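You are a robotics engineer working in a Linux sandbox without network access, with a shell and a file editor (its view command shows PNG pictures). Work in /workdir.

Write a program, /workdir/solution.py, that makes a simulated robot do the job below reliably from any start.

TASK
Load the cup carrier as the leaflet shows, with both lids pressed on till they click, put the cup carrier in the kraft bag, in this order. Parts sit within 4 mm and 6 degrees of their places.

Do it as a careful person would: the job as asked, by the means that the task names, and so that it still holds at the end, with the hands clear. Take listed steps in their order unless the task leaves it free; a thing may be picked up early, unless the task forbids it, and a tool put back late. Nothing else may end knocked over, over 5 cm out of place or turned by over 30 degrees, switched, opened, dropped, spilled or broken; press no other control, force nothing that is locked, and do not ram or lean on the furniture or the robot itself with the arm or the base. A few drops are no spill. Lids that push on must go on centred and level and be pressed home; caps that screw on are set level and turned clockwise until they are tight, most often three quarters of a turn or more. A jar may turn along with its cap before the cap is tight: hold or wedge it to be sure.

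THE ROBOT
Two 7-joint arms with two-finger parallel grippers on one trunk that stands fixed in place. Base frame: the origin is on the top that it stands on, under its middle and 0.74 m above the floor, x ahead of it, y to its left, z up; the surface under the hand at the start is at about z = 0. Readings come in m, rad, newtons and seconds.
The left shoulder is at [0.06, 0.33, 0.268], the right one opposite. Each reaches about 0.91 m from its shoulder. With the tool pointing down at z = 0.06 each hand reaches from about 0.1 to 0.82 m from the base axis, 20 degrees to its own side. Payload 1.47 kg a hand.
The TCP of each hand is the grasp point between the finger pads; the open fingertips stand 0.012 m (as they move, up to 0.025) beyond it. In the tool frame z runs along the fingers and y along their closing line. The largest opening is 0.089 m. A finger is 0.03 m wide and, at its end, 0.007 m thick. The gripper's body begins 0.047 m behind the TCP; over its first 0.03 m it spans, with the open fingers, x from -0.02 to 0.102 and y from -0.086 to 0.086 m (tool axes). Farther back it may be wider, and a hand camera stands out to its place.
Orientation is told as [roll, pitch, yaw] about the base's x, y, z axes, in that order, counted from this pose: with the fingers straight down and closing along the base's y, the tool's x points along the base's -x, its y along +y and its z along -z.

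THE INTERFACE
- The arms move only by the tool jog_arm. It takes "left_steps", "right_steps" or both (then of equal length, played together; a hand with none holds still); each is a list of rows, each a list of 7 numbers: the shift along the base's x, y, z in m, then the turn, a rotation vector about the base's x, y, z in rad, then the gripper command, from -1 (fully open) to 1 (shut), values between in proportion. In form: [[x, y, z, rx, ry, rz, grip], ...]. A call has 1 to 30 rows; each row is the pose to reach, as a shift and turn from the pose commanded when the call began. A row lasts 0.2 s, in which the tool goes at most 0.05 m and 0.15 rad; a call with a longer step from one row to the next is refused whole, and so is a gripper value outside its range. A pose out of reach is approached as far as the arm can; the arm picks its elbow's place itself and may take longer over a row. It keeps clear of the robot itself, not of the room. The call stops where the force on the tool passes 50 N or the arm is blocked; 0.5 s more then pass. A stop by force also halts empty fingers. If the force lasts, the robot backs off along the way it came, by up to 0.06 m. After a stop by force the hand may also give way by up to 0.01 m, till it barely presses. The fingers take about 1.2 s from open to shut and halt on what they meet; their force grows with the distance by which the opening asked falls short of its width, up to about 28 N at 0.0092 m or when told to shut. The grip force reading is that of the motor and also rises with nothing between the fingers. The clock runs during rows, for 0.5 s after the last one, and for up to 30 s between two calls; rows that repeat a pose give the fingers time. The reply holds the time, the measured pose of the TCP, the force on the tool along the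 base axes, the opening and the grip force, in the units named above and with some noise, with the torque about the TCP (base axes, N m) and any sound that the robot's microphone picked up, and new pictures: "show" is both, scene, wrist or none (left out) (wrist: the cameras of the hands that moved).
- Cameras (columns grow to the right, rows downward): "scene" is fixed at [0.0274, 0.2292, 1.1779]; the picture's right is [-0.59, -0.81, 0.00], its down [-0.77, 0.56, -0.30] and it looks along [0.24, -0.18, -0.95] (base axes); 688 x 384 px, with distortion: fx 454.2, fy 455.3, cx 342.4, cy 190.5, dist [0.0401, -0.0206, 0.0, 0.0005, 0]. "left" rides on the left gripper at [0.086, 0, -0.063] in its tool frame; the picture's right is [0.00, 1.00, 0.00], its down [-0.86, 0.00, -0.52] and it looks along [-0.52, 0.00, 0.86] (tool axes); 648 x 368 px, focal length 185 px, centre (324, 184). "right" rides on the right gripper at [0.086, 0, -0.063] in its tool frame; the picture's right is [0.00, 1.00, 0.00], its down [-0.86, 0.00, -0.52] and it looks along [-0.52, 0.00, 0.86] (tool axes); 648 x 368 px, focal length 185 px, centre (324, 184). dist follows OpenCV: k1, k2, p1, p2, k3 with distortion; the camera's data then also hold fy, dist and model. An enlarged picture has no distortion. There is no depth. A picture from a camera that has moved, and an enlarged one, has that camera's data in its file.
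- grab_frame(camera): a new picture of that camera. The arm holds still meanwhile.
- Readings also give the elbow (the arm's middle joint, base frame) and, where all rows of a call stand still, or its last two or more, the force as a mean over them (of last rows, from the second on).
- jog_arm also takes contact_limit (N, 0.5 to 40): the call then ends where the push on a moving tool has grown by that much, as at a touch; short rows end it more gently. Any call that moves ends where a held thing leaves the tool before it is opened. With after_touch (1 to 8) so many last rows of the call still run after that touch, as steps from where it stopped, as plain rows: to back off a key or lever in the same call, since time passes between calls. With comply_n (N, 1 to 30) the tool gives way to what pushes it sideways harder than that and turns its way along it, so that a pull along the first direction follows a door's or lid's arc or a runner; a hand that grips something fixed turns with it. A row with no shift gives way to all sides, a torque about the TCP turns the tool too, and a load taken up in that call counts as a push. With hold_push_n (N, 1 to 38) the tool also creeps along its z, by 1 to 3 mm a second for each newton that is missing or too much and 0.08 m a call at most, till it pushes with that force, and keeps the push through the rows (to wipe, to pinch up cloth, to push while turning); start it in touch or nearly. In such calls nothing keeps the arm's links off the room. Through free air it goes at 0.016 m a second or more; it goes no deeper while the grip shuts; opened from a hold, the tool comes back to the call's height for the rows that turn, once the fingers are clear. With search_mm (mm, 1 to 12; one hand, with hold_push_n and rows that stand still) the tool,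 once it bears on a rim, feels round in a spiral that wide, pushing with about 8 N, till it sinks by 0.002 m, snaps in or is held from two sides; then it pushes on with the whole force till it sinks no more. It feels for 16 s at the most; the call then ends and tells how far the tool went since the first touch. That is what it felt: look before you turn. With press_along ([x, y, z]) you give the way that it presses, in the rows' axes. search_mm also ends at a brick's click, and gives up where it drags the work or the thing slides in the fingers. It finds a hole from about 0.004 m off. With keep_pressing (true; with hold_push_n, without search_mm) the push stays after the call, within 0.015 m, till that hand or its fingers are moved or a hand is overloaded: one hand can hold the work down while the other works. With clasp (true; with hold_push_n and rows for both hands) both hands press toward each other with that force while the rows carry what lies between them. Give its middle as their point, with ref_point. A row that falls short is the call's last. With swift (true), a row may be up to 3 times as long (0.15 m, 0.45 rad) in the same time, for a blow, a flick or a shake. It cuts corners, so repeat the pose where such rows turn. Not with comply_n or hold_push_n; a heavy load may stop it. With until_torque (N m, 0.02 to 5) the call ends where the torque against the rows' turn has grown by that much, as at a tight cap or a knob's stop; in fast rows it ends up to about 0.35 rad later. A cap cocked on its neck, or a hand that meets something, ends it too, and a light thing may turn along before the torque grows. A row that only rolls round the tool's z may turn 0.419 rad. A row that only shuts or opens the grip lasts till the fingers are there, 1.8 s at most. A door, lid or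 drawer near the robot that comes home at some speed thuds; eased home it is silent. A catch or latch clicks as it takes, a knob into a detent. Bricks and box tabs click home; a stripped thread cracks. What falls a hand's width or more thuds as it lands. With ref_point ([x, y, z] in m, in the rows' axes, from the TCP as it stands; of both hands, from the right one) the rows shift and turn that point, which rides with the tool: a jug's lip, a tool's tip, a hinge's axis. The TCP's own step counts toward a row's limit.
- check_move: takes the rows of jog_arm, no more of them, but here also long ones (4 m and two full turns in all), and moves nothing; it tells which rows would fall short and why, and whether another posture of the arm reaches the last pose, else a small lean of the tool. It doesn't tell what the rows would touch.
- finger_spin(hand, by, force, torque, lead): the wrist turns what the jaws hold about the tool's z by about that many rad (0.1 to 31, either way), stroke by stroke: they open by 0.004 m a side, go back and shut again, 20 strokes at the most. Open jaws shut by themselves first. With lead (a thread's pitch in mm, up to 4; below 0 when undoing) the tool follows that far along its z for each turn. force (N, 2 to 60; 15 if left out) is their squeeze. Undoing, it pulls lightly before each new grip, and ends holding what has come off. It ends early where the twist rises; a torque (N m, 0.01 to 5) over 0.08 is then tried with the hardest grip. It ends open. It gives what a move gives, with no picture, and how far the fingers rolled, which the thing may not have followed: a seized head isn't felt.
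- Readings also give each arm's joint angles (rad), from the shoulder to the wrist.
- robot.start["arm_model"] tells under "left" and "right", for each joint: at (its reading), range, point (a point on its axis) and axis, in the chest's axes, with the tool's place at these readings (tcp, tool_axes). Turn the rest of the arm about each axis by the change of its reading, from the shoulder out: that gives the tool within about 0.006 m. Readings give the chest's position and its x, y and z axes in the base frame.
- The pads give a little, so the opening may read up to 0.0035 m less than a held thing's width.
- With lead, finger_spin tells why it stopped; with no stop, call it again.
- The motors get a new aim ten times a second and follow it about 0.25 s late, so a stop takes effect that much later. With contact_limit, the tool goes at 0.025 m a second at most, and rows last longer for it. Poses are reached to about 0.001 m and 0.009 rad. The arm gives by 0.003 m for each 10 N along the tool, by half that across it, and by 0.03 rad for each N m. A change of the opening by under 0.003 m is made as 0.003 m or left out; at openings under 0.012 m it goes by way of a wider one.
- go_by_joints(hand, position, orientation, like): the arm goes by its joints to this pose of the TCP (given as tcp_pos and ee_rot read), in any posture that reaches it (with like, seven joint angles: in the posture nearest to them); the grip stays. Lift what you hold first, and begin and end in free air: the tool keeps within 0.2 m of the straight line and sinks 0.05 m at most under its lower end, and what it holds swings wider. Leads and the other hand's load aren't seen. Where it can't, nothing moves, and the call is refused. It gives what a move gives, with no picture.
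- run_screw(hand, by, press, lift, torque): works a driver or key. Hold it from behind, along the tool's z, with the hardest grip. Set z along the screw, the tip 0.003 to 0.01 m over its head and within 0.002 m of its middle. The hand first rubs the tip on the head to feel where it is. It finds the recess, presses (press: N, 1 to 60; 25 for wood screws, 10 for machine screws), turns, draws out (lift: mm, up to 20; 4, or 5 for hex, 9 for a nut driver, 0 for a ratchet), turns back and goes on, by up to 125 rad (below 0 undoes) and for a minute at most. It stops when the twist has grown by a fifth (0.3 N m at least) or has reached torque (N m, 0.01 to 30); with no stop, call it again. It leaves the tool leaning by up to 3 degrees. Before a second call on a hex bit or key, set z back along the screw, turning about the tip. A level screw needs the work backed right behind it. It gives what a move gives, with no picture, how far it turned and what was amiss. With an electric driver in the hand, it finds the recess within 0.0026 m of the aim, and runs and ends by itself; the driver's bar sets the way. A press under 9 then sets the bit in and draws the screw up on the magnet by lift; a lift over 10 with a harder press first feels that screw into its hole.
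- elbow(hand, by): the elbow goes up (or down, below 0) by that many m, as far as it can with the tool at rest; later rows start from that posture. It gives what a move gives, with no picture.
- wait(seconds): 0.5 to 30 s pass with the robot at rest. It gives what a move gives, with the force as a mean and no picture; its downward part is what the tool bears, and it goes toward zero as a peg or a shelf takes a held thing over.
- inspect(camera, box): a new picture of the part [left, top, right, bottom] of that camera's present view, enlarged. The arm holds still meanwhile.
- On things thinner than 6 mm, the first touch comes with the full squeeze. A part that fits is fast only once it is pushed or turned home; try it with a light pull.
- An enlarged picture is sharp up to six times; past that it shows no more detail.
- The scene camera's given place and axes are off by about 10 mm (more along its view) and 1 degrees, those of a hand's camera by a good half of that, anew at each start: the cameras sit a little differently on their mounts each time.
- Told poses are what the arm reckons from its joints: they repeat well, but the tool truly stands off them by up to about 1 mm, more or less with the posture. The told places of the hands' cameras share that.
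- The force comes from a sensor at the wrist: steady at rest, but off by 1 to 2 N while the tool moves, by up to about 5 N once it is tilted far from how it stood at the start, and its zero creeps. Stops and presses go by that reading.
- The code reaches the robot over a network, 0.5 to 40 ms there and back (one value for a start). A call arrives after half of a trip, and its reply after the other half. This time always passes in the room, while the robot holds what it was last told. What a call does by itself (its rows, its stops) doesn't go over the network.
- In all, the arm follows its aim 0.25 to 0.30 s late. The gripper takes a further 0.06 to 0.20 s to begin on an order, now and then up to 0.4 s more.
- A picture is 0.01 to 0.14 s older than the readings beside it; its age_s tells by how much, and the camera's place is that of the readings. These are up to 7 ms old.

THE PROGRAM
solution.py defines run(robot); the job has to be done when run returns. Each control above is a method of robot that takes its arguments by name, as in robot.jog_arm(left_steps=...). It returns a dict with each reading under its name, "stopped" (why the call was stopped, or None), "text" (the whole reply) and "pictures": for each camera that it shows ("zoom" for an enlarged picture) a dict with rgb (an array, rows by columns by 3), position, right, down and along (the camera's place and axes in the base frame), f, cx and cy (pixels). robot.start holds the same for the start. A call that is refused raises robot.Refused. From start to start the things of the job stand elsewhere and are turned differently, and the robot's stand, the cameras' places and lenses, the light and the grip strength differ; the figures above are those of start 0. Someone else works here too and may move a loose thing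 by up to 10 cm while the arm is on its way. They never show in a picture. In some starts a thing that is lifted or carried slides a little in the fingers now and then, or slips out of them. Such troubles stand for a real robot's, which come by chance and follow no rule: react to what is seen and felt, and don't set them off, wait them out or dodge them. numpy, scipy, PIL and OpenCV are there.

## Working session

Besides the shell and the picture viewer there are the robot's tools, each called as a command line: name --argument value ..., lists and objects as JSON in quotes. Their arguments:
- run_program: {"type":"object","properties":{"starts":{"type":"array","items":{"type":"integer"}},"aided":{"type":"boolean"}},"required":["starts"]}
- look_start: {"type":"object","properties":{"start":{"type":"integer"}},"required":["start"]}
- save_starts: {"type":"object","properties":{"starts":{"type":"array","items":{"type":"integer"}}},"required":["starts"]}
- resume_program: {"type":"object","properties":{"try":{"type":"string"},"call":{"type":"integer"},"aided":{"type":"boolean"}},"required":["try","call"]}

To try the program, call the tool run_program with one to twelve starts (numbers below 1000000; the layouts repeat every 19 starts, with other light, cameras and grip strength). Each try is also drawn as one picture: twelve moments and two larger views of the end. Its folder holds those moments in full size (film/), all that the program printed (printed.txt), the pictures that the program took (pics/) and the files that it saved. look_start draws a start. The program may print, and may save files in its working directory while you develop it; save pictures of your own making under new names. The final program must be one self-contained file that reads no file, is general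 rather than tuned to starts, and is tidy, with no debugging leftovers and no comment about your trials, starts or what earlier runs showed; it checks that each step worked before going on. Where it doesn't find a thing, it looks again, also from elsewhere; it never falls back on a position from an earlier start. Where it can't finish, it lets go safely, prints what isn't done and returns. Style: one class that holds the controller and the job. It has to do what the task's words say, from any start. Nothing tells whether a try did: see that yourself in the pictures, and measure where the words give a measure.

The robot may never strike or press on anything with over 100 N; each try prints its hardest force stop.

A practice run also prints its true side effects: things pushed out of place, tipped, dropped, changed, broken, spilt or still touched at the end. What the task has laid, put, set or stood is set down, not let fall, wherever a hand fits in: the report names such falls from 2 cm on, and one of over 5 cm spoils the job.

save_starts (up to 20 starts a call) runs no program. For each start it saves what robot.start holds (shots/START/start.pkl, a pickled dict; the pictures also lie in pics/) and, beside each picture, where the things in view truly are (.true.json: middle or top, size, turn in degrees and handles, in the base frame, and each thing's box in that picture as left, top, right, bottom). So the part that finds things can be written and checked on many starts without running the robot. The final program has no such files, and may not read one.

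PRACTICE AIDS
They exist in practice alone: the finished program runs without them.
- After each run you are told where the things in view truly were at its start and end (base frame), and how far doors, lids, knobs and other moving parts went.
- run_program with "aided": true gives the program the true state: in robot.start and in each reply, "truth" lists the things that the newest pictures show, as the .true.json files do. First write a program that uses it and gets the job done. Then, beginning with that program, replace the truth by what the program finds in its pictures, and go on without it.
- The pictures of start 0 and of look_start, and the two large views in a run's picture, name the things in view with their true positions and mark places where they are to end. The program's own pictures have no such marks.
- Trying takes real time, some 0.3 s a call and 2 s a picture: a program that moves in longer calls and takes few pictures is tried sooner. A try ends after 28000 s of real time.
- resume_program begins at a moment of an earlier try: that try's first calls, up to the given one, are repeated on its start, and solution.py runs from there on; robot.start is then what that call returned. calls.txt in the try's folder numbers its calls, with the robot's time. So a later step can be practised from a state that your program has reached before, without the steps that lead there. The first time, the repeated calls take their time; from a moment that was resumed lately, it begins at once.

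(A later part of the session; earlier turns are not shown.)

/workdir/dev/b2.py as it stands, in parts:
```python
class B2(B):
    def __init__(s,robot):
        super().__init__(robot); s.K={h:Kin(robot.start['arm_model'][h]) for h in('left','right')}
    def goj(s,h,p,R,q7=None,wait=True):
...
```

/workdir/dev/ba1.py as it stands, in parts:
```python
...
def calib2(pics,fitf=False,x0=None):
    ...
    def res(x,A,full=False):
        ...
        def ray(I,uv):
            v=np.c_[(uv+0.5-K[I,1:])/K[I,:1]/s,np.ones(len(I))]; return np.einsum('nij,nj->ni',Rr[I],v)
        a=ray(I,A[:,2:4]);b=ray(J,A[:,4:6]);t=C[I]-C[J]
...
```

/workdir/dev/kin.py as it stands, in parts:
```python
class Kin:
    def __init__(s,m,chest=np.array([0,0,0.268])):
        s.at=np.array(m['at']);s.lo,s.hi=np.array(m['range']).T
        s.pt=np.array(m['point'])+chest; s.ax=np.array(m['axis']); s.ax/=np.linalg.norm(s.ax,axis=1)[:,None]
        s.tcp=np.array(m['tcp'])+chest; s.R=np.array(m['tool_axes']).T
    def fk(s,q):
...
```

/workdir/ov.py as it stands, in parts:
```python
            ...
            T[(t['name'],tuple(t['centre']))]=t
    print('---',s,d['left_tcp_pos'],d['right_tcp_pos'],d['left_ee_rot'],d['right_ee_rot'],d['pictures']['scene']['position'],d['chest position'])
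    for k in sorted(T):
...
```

View /workdir/pics/a.png

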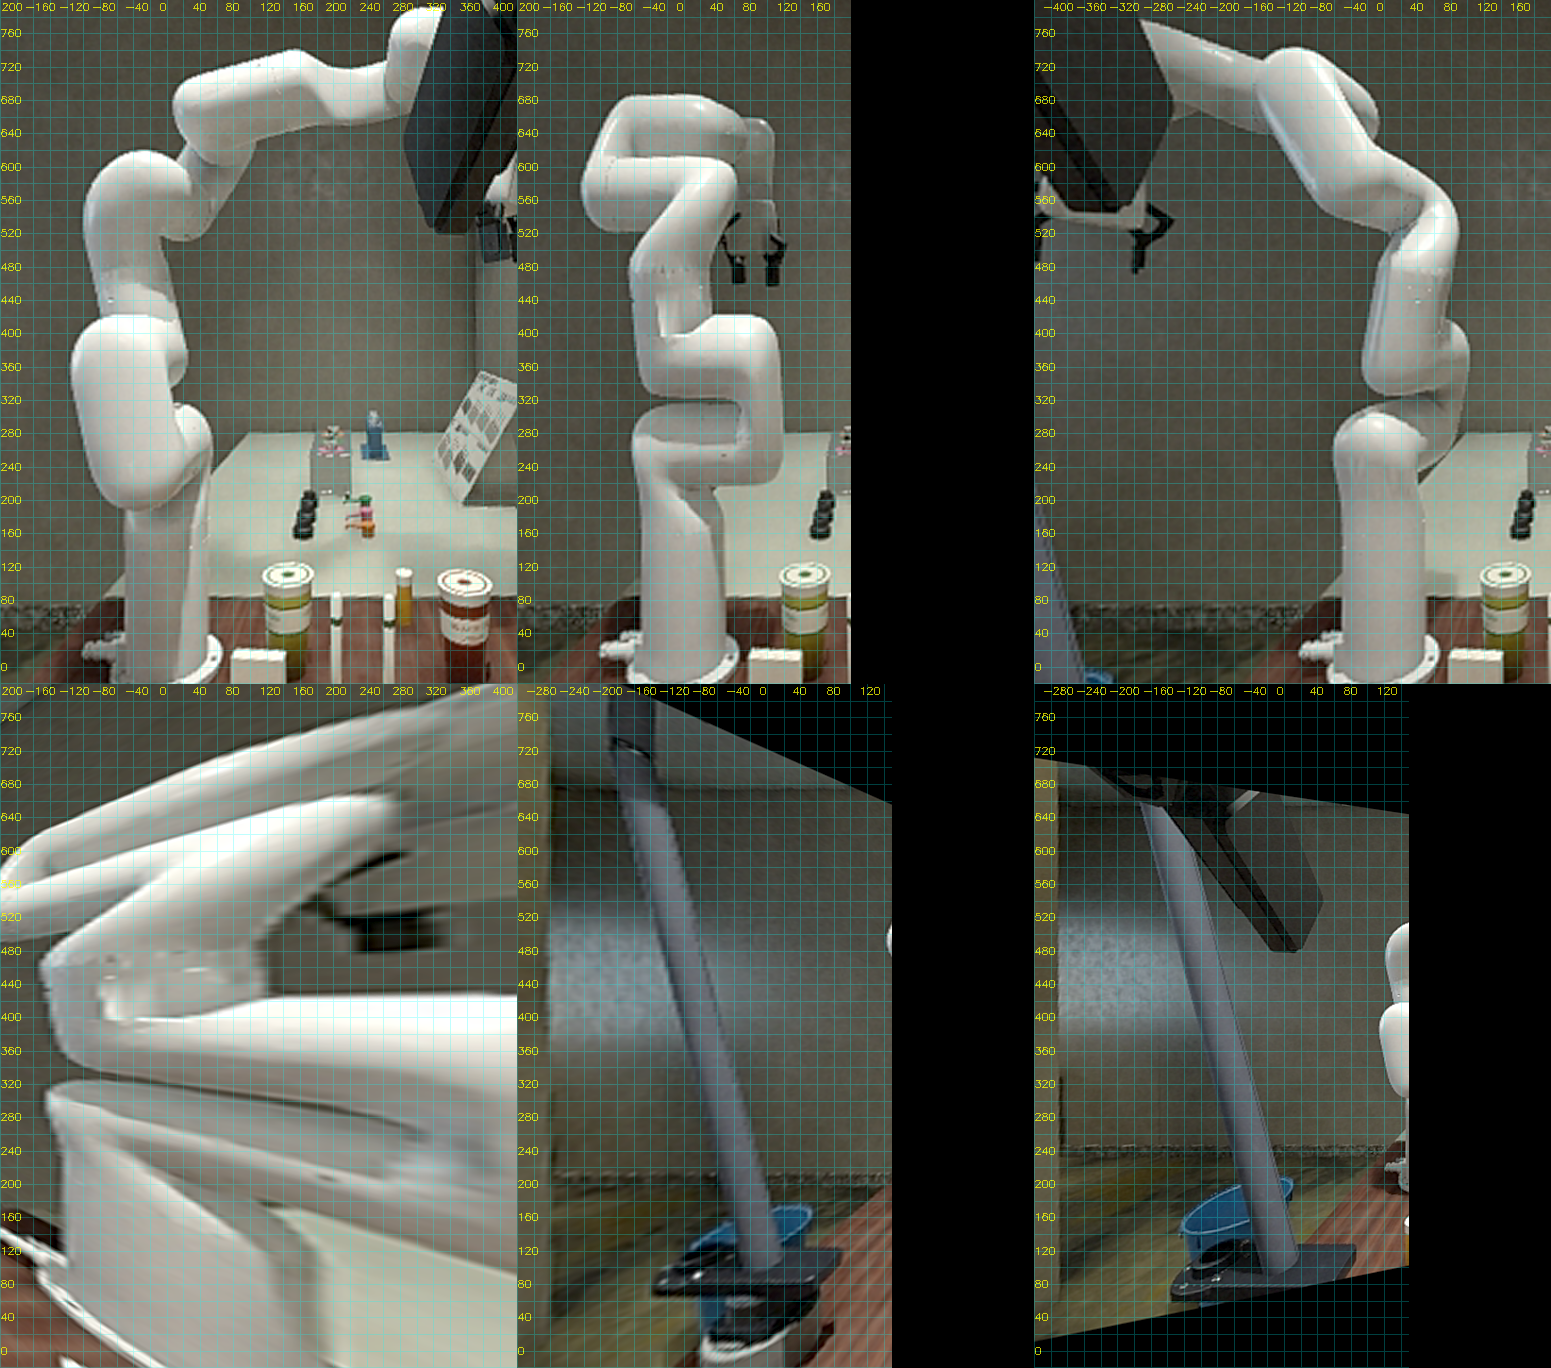

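```bash
mkdir -p /workdir/src; cd /workdir/src; cat > 00_head.py <<'E'
"""Load the cup carrier as the leaflet shows, then put it in the kraft bag.

The hand cameras are calibrated on the scene, every thing is found by its edges, and each part is
measured again before it is gripped, in the fingers and over its place. One arm works at a time
while the other is parked behind the table. Lengths are in m, angles in rad, poses are 4 x 4
matrices, and the frame of a thing has its origin under the middle of its foot.
"""
import heapq
from types import SimpleNamespace

import cv2
import numpy as np
from scipy.ndimage import maximum_filter, uniform_filter1d
from scipy.optimize import least_squares
from scipy.spatial.distance import cdist
from scipy.spatial.transform import Rotation

X, Y, Z = np.eye(3)
DOWN = np.diag([-1.0, 1.0, -1.0, 1.0])
SIDE = {"left": 1, "right": -1}
OTHER = {"left": "right", "right": "left"}
OPEN = 0.089


# ---------------------------------------------------------------------------------- geometry

def pose(shift=(0, 0, 0), turn=(0, 0, 0)):
    """The pose made of a shift and a rotation vector."""
    matrix = np.eye(4)
    matrix[:3, :3] = Rotation.from_rotvec(np.array(turn, float)).as_matrix()
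    matrix[:3, 3] = shift
    return matrix


def moved(frame, points):
    return points @ frame[:3, :3].T + frame[:3, 3]


def turn_between(start, end):
    """The rotation vector, in base axes, that takes one pose's axes to another's."""
    return Rotation.from_matrix(end[..., :3, :3] @ np.swapaxes(start[..., :3, :3], -1, -2)).as_rotvec()


def unit(vectors):
    return vectors / np.maximum(np.linalg.norm(vectors, axis=-1, keepdims=True), 1e-12)


def block(x, y, z, corner=0.0):
    """A solid spanning these ranges, its upright edges rounded: (pose, half sizes, corner radius)."""
    spans = np.array([x, y, z], float)
    return pose(spans.mean(1)), np.abs(spans[:, 1] - spans[:, 0]) / 2, corner


def post(radius, low, high, x=0.0):
    return block((x - radius, x + radius), (-radius, radius), (low, high), radius)


def placed(frame, solids):
    return [(frame @ at, half, corner) for at, half, corner in solids]


def distance(points, solids):
    """Signed distance from points to the nearest of the solids."""
    nearest = np.full(points.shape[:-1], 1.0)
    for at, half, corner in solids:
        x, y, z = np.moveaxis(np.abs((points - at[:3, 3]) @ at[:3, :3]) - half + [corner, corner, 0], -1, 0)
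        side = np.hypot(np.maximum(x, 0), np.maximum(y, 0)) + np.minimum(np.maximum(x, y), 0) - corner
        gap = np.hypot(np.maximum(side, 0), np.maximum(z, 0)) + np.minimum(np.maximum(side, z), 0)
        nearest = np.minimum(nearest, gap)
    return nearest


def skin(solids, spacing):
    """Points spread over the surfaces of solids."""
    clouds = []
    for at, half, corner in solids:
        grid = np.stack(np.meshgrid(*[np.linspace(-h, h, int(2 * h / spacing) + 2) for h in half]), -1).reshape(-1, 3)
        grid = grid[(np.abs(grid) > half - 1e-9).any(1)]
        core = np.clip(grid[:, :2], corner - half[:2], half[:2] - corner)
        out = grid[:, :2] - core
        grid[:, :2] = core + unit(out) * np.minimum(np.linalg.norm(out, axis=1, keepdims=True), corner)
        clouds.append(moved(at, grid))
    return np.vstack(clouds)


def beads(start, end, radius):
    """Spheres (x, y, z, radius) that fill a capsule."""
    count = int(np.linalg.norm(np.subtract(end, start)) / (0.8 * radius)) + 2
    return np.c_[np.linspace(start, end, count), np.full(count, radius)]


# ---------------------------------------------------------------------------------- the robot's shape

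# Capsules of the left arm with all joints at zero, from its shoulder: (joints before it, from, to, radius).
LINKS = (
    (0, (0, 0, -0.25), (0, 0, -0.11), 0.052),
    (0, (-0.05, 0, -0.245), (-0.09, 0, -0.245), 0.025),
    (1, (0, 0, -0.11), (0, 0, 0), 0.049),
    (2, (0, -0.066, 0), (0, -0.066, 0.1), 0.05),
    (2, (0, -0.03, 0.1), (0, 0, 0.11), 0.048),
    (2, (0, 0, 0.14), (0, 0, 0.2), 0.047),
    (3, (0, 0, 0.23), (0.0525, -0.025, 0.293), 0.047),
    (4, (0.0525, 0.02, 0.293), (0.0525, 0.068, 0.293), 0.046),
    (4, (0.03, 0.068, 0.32), (-0.025, 0.06, 0.38), 0.044),
    (4, (-0.025, 0, 0.38), (-0.025, 0, 0.47), 0.041),
    (5, (-0.025, 0.02, 0.5), (-0.025, 0.065, 0.56), 0.036),
    (5, (-0.025, 0.065, 0.59), (-0.025, 0.06, 0.635), 0.04),
    (6, (-0.025, 0, 0.635), (-0.101, 0, 0.64), 0.044),
    (6, (-0.101, 0, 0.67), (-0.101, 0, 0.72), 0.04),
)
MAST = np.vstack([beads((0, 0, 0.1), (-0.19, 0, 0.77), 0.027), beads((-0.13, 0, 0.09), (0.04, 0, 0.09), 0.037),
                  beads((-0.01, 0, 0.02), (-0.01, 0, 0.04), 0.056), beads((-0.13, -0.04, 0.8), (-0.13, 0.04, 0.8), 0.07)])
HAND_BODY = [block((-0.026, 0.035), (-0.053, 0.053), (-0.083, -0.047), 0.012),
             block((-0.038, 0.038), (-0.053, 0.053), (-0.175, -0.083), 0.025),
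             block((-0.058, -0.03), (-0.016, 0.016), (-0.125, -0.08)), post(0.039, -0.25, -0.175)]
HAND_CAMERA = [block((0.072, 0.112), (-0.017, 0.017), (-0.102, -0.06)),
               block((0.035, 0.08), (-0.008, 0.008), (-0.13, -0.088))]


def fingertip(opening):
    """How far the fingertips stand beyond the TCP."""
    return np.sqrt(0.0547 ** 2 - (opening / 2 - 0.0095) ** 2) - 0.03


def fingers(opening):
    tip, pad = fingertip(opening), opening / 2
    steps = ((0.016, 0.007, tip, tip - 0.008), (0.016, 0.0145, tip - 0.008, tip - 0.046),
             (0.014, 0.028, tip - 0.046, tip - 0.058), (0.014, 0.052 - 0.09 * opening, tip - 0.058, -0.085))
    return [block((-wide, wide), (side * pad, side * (pad + thick)), (front, back))
            for side in (1, -1) for wide, thick, front, back in steps]


def hand_beads(opening):
    """A coarse cover of the hand by spheres, in the tool frame."""
    tip, pad = fingertip(opening), opening / 2
    parts = [beads((-0.04, 0, -0.1), (0.093, 0, -0.082), 0.024)]
    for side in (1, -1):
        parts += [beads((0.004, side * 0.02, -0.075), (0, side * 0.014, -0.14), 0.037),
                  beads((0, side * (pad + 0.004), tip - 0.014), (0, side * (pad + 0.006), tip - 0.045), 0.016),
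                  beads((0, side * (pad + 0.018), tip - 0.06), (0, side * (pad + 0.03), -0.065), 0.017)]
    return np.vstack(parts)

E
cat > 20_kin.py <<'E'

    # ------------------------------------------------------------------------------ kinematics

    def build_arm(self, hand):
        """The arm's joints, tool and cover of spheres with all joints at zero, in the base frame."""
        model = self.robot.start["arm_model"][hand]
        chest = pose(self.reply["chest position"])
        chest[:3, :3] = np.transpose(self.reply["chest axes"])
        tool = pose(model["tcp"])
        tool[:3, :3] = Rotation.from_matrix(np.transpose(model["tool_axes"])).as_matrix()
        low, high = np.transpose(model["range"])
        arm = SimpleNamespace(points=moved(chest, np.array(model["point"])), tool=chest @ tool, low=low, high=high,
                              axes=unit(np.array(model["axis"]) @ chest[:3, :3].T))
        frames = self.link_frames(arm, -np.array([model["at"]]))[0]
        arm.points = np.array([moved(frame, point) for frame, point in zip(frames, arm.points)])
        arm.axes = np.einsum("nij,nj->ni", frames[:7, :3, :3], arm.axes)
        arm.tool = frames[7] @ arm.tool
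        arm.shoulder = arm.points[1]
        covers = [beads(start, end, radius) for _, start, end, radius in LINKS]
        arm.beads = np.vstack(covers) * [1, SIDE[hand], 1, 1] + np.r_[arm.shoulder, 0]
        arm.links = np.repeat([link[0] for link in LINKS], [len(cover) for cover in covers])
        return arm

    @staticmethod
    def link_frames(arm, postures):
        """For each posture, how the base and the seven links have moved from the zero posture."""
        frames = [np.tile(np.eye(4), (len(postures), 1, 1))]
        for point, axis, angles in zip(arm.points, arm.axes, postures.T):
            cross = np.cross(np.eye(3), axis)
            joint = frames[0].copy()
            joint[:, :3, :3] += np.sin(angles)[:, None, None] * cross + (1 - np.cos(angles))[:, None, None] * (cross @ cross)
            joint[:, :3, 3] = point - joint[:, :3, :3] @ point
            frames.append(frames[-1] @ joint)
        return np.stack(frames, 1)

    def tool_at(self, hand, postures):
        return self.link_frames(self.arms[hand], np.atleast_2d(postures))[:, 7] @ self.arms[hand].tool

    def solve(self, hand, tools, seeds, rounds=45):
        """Postures near the seeds that reach the tool poses, and which of them do."""
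        arm, postures = self.arms[hand], np.array(seeds, float)
        for _ in range(rounds):
            frames = self.link_frames(arm, postures)
            reached = frames[:, 7] @ arm.tool
            axes = np.einsum("nkij,kj->nki", frames[:, :7, :3, :3], arm.axes)
            points = np.einsum("nkij,kj->nki", frames[:, :7, :3, :3], arm.points) + frames[:, :7, :3, 3]
            error = np.c_[tools[..., :3, 3] - reached[:, :3, 3], 0.3 * turn_between(reached, tools)]
            effect = np.concatenate([np.cross(axes, reached[:, None, :3, 3] - points), 0.3 * axes], 2)
            normal = np.swapaxes(effect, 1, 2) @ effect + 1e-4 * np.eye(6)
            step = (effect @ np.linalg.solve(normal, error[..., None]))[..., 0]
            step /= np.maximum(1, np.abs(step).max(1, keepdims=True) / 0.3)
            postures = np.clip(postures + step, arm.low + 0.05, arm.high - 0.05)
        return postures, np.linalg.norm(error, axis=1) < 5e-4

    def plain_posture(self, hand, tool):
        """The elbow-up posture for a tool pose, or None."""
        offset = tool[:3, 3] - self.arms[hand].shoulder
        bearing = -SIDE[hand] * np.arctan2(offset[1], offset[0])
        postures, good = self.solve(hand, tool, [[bearing, 0, 0, 1.6, 0, 1.6, roll] for roll in (-2, 0, 2)])
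        return min(postures[good], key=lambda q: abs(q[2]) + abs(q[4]), default=None)

    def folded(self, hand, bearing, reach, height, roll=0.0):
        """A posture with the tool upright, so far from the shoulder on a bearing counted outward."""
        arm = self.arms[hand]
        tool = pose(arm.shoulder * [1, 1, 0] + [reach, 0, height], Z * np.pi) @ DOWN
        posture = self.solve(hand, tool, [[0, 0, 0, 1.6, 0, 1.6, 0]])[0][0]
        return posture + [-bearing, 0, 0, 0, 0, 0, roll]

    # ------------------------------------------------------------------------------ clearance

    def spheres(self, hand, postures, opening, load=None):
        """Centres for each posture, radii and link numbers of the spheres that cover an arm and its load."""
        arm = self.arms[hand]
        extra = hand_beads(opening) if load is None else np.vstack([hand_beads(opening), load])
        cover = np.vstack([arm.beads, np.c_[moved(arm.tool, extra[:, :3]), extra[:, 3]]])
        links = np.r_[arm.links, np.full(len(extra), 7)]
        frames = self.link_frames(arm, np.atleast_2d(postures))
        centres = np.concatenate([cover[links == k, :3] @ np.swapaxes(frames[:, k, :3, :3], 1, 2) + frames[:, k, None, :3, 3]
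                                  for k in range(8)], 1)
        return centres, cover[:, 3], links

    def robot_gap(self, hand, postures, opening, load=None, other=None):
        """For each posture, the least gap between the arm and the rest of the robot."""
        centres, radii, links = self.spheres(hand, postures, opening, load)
        far, far_radii, _ = self.spheres(OTHER[hand], self.joints(OTHER[hand]) if other is None else other, OPEN)
        fixed = np.vstack([MAST, np.c_[far[0], far_radii]])
        moving = links > 1
        apart = links[moving, None] - links >= np.where(links[moving, None] == 7, 3, 4)
        reach = radii[moving, None] + np.r_[np.where(links < 5, radii, -1), fixed[:, 3]]
        reach[:, :len(links)][~apart] = -1
        return np.array([(cdist(own[moving], np.vstack([own, fixed[:, :3]])) - reach).min() for own in centres])

    def room_gap(self, hand, postures, opening, solids, load=None, with_hand=True):
        """For each posture, the least gap between the arm and the solids."""
        centres, radii, links = self.spheres(hand, postures, opening, load)
        chosen = (links > 1) & (with_hand | (links < 7))
        return (distance(centres[:, chosen], solids) - radii[chosen]).min(1)
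E
cat > ../dev/ovl.py <<'E'
import pickle,sys
src=open('/workdir/src/00_head.py').read()+'''
class J:
    def __init__(s,start):
        s.robot=SimpleNamespace(start=start); s.reply=start; s.arms={h:s.build_arm(h) for h in SIDE}
    def joints(s,h): return np.array(s.reply[h+'_joint angles'])
'''+open('/workdir/src/20_kin.py').read()
exec(src)
out=[]
for st in (3,4,6,8,12,15,1,13,14):
    d=pickle.load(open(f'/workdir/shots/{st}/start.pkl','rb')); j=J(d); p=d['pictures']['scene']
    im=cv2.resize(p['rgb'][:,:,::-1],None,fx=1,fy=1); m=np.zeros(im.shape[:2],np.uint8)
    R=np.stack([p['right'],p['down'],p['along']],1)
    S=[MAST]+[np.c_[j.spheres(h,j.joints(h),OPEN)[0][0],j.spheres(h,j.joints(h),OPEN)[1]] for h in SIDE]
    for s in S:
        m[:]=0
        for c in s:
            v=(c[:3]-p['position'])@R
            if v[2]<0.12: continue
            u=cv2.projectPoints(v[None],np.zeros(3),np.zeros(3),np.array([[p['f'],0,p['cx']],[0,p.get('fy',p['f']),p['cy']],[0,0,1]]),np.array(p.get('dist',[0]*5),float))[0].ravel()
            if abs(u).max()<3000: cv2.circle(m,tuple(int(x) for x in u),int(p['f']*c[3]/v[2]),255,-1)
        cv2.drawContours(im,cv2.findContours(m,cv2.RETR_LIST,cv2.CHAIN_APPROX_NONE)[0],-1,(0,255,0),1)
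    print(st,[np.round(j.tool_at(h,j.joints(h))[0,:3,3]-d[h+'_tcp_pos'],4) for h in SIDE],[j.robot_gap(h,j.joints(h),OPEN) for h in SIDE])
    out.append(im)
cv2.imwrite('/workdir/pics/a.png',np.vstack([np.hstack(out[i:i+3]) for i in (0,3,6)]))
print(j.folded('left',0,0.15,0.58),j.folded('right',2.8,0.35,0.5),j.tool_at('right',j.folded('right',2.8,0.35,0.5)),j.tool_at('left',j.folded('left',2.8,0.35,0.5)))
E
python3 ../dev/ovl.py
```

```text
3 [array([ 0.0006,  0.0003, -0.0001]), array([ 0.0001, -0.0002, -0.0004])] [array([0.12534741]), array([0.16269773])]
4 [array([0.0004, 0.0003, 0.0002]), array([-0.0001,  0.0001, -0.    ])] [array([0.15532775]), array([0.11152503])]
6 [array([-0.0002, -0.0002,  0.0001]), array([ 0.0004,  0.0003, -0.0003])] [array([0.09052091]), array([0.13955833])]
8 [array([0.    , 0.0005, 0.0001]), array([-0.0005,  0.0006, -0.0002])] [array([0.12529089]), array([0.11092595])]
12 [array([ 0.0002, -0.    ,  0.    ]), array([ 0.0001,  0.    , -0.0001])] [array([0.12474297]), array([0.09083339])]
15 [array([ 0.0001, -0.0005,  0.0002]), array([-0.0009,  0.0004, -0.0001])] [array([0.13771104]), array([0.16277432])]
1 [array([ 0.0002, -0.0002,  0.0002]), array([ 0.0001, -0.0001,  0.0003])] [array([0.10205081]), array([0.08075862])]
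13 [array([ 0.0003, -0.0001, -0.0001]), array([-0.0001, -0.    ,  0.0001])] [array([0.11613587]), array([0.10869469])]
14 [array([ 0.0001,  0.0001, -0.0001]), array([-0.    , -0.0003,  0.0003])] [array([0.10602186]), array([0.14822687])]
[-4.17381360e-05 -6.12859714e-01  5.44899122e-05  1.43990844e+00
  1.63787001e-04  2.31457209e+00  1.03166948e-04] [-2.80006611e+00 -2.65320487e-01 -9.37975339e-05  1.51320362e+00
 -1.07263735e-04  1.89376447e+00 -2.27800504e-04] [[[-9.42222341e-01 -3.34988150e-01  1.17445344e-16 -2.69977819e-01]
  [-3.34988150e-01  9.42222341e-01  2.11854295e-17 -4.47245853e-01]
  [ 1.58433261e-16  3.01732761e-17 -1.00000000e+00  5.00000000e-01]
  [ 0.00000000e+00  0.00000000e+00  0.00000000e+00  1.00000000e+00]]] [[[-9.42222341e-01  3.34988150e-01  1.68314985e-16 -2.69977819e-01]
  [ 3.34988150e-01  9.42222341e-01 -1.78604030e-17  4.47245853e-01]
  [ 8.42624360e-17  1.47572832e-17 -1.00000000e+00  5.00000000e-01]
  [ 0.00000000e+00  0.00000000e+00  0.00000000e+00  1.00000000e+00]]]
```

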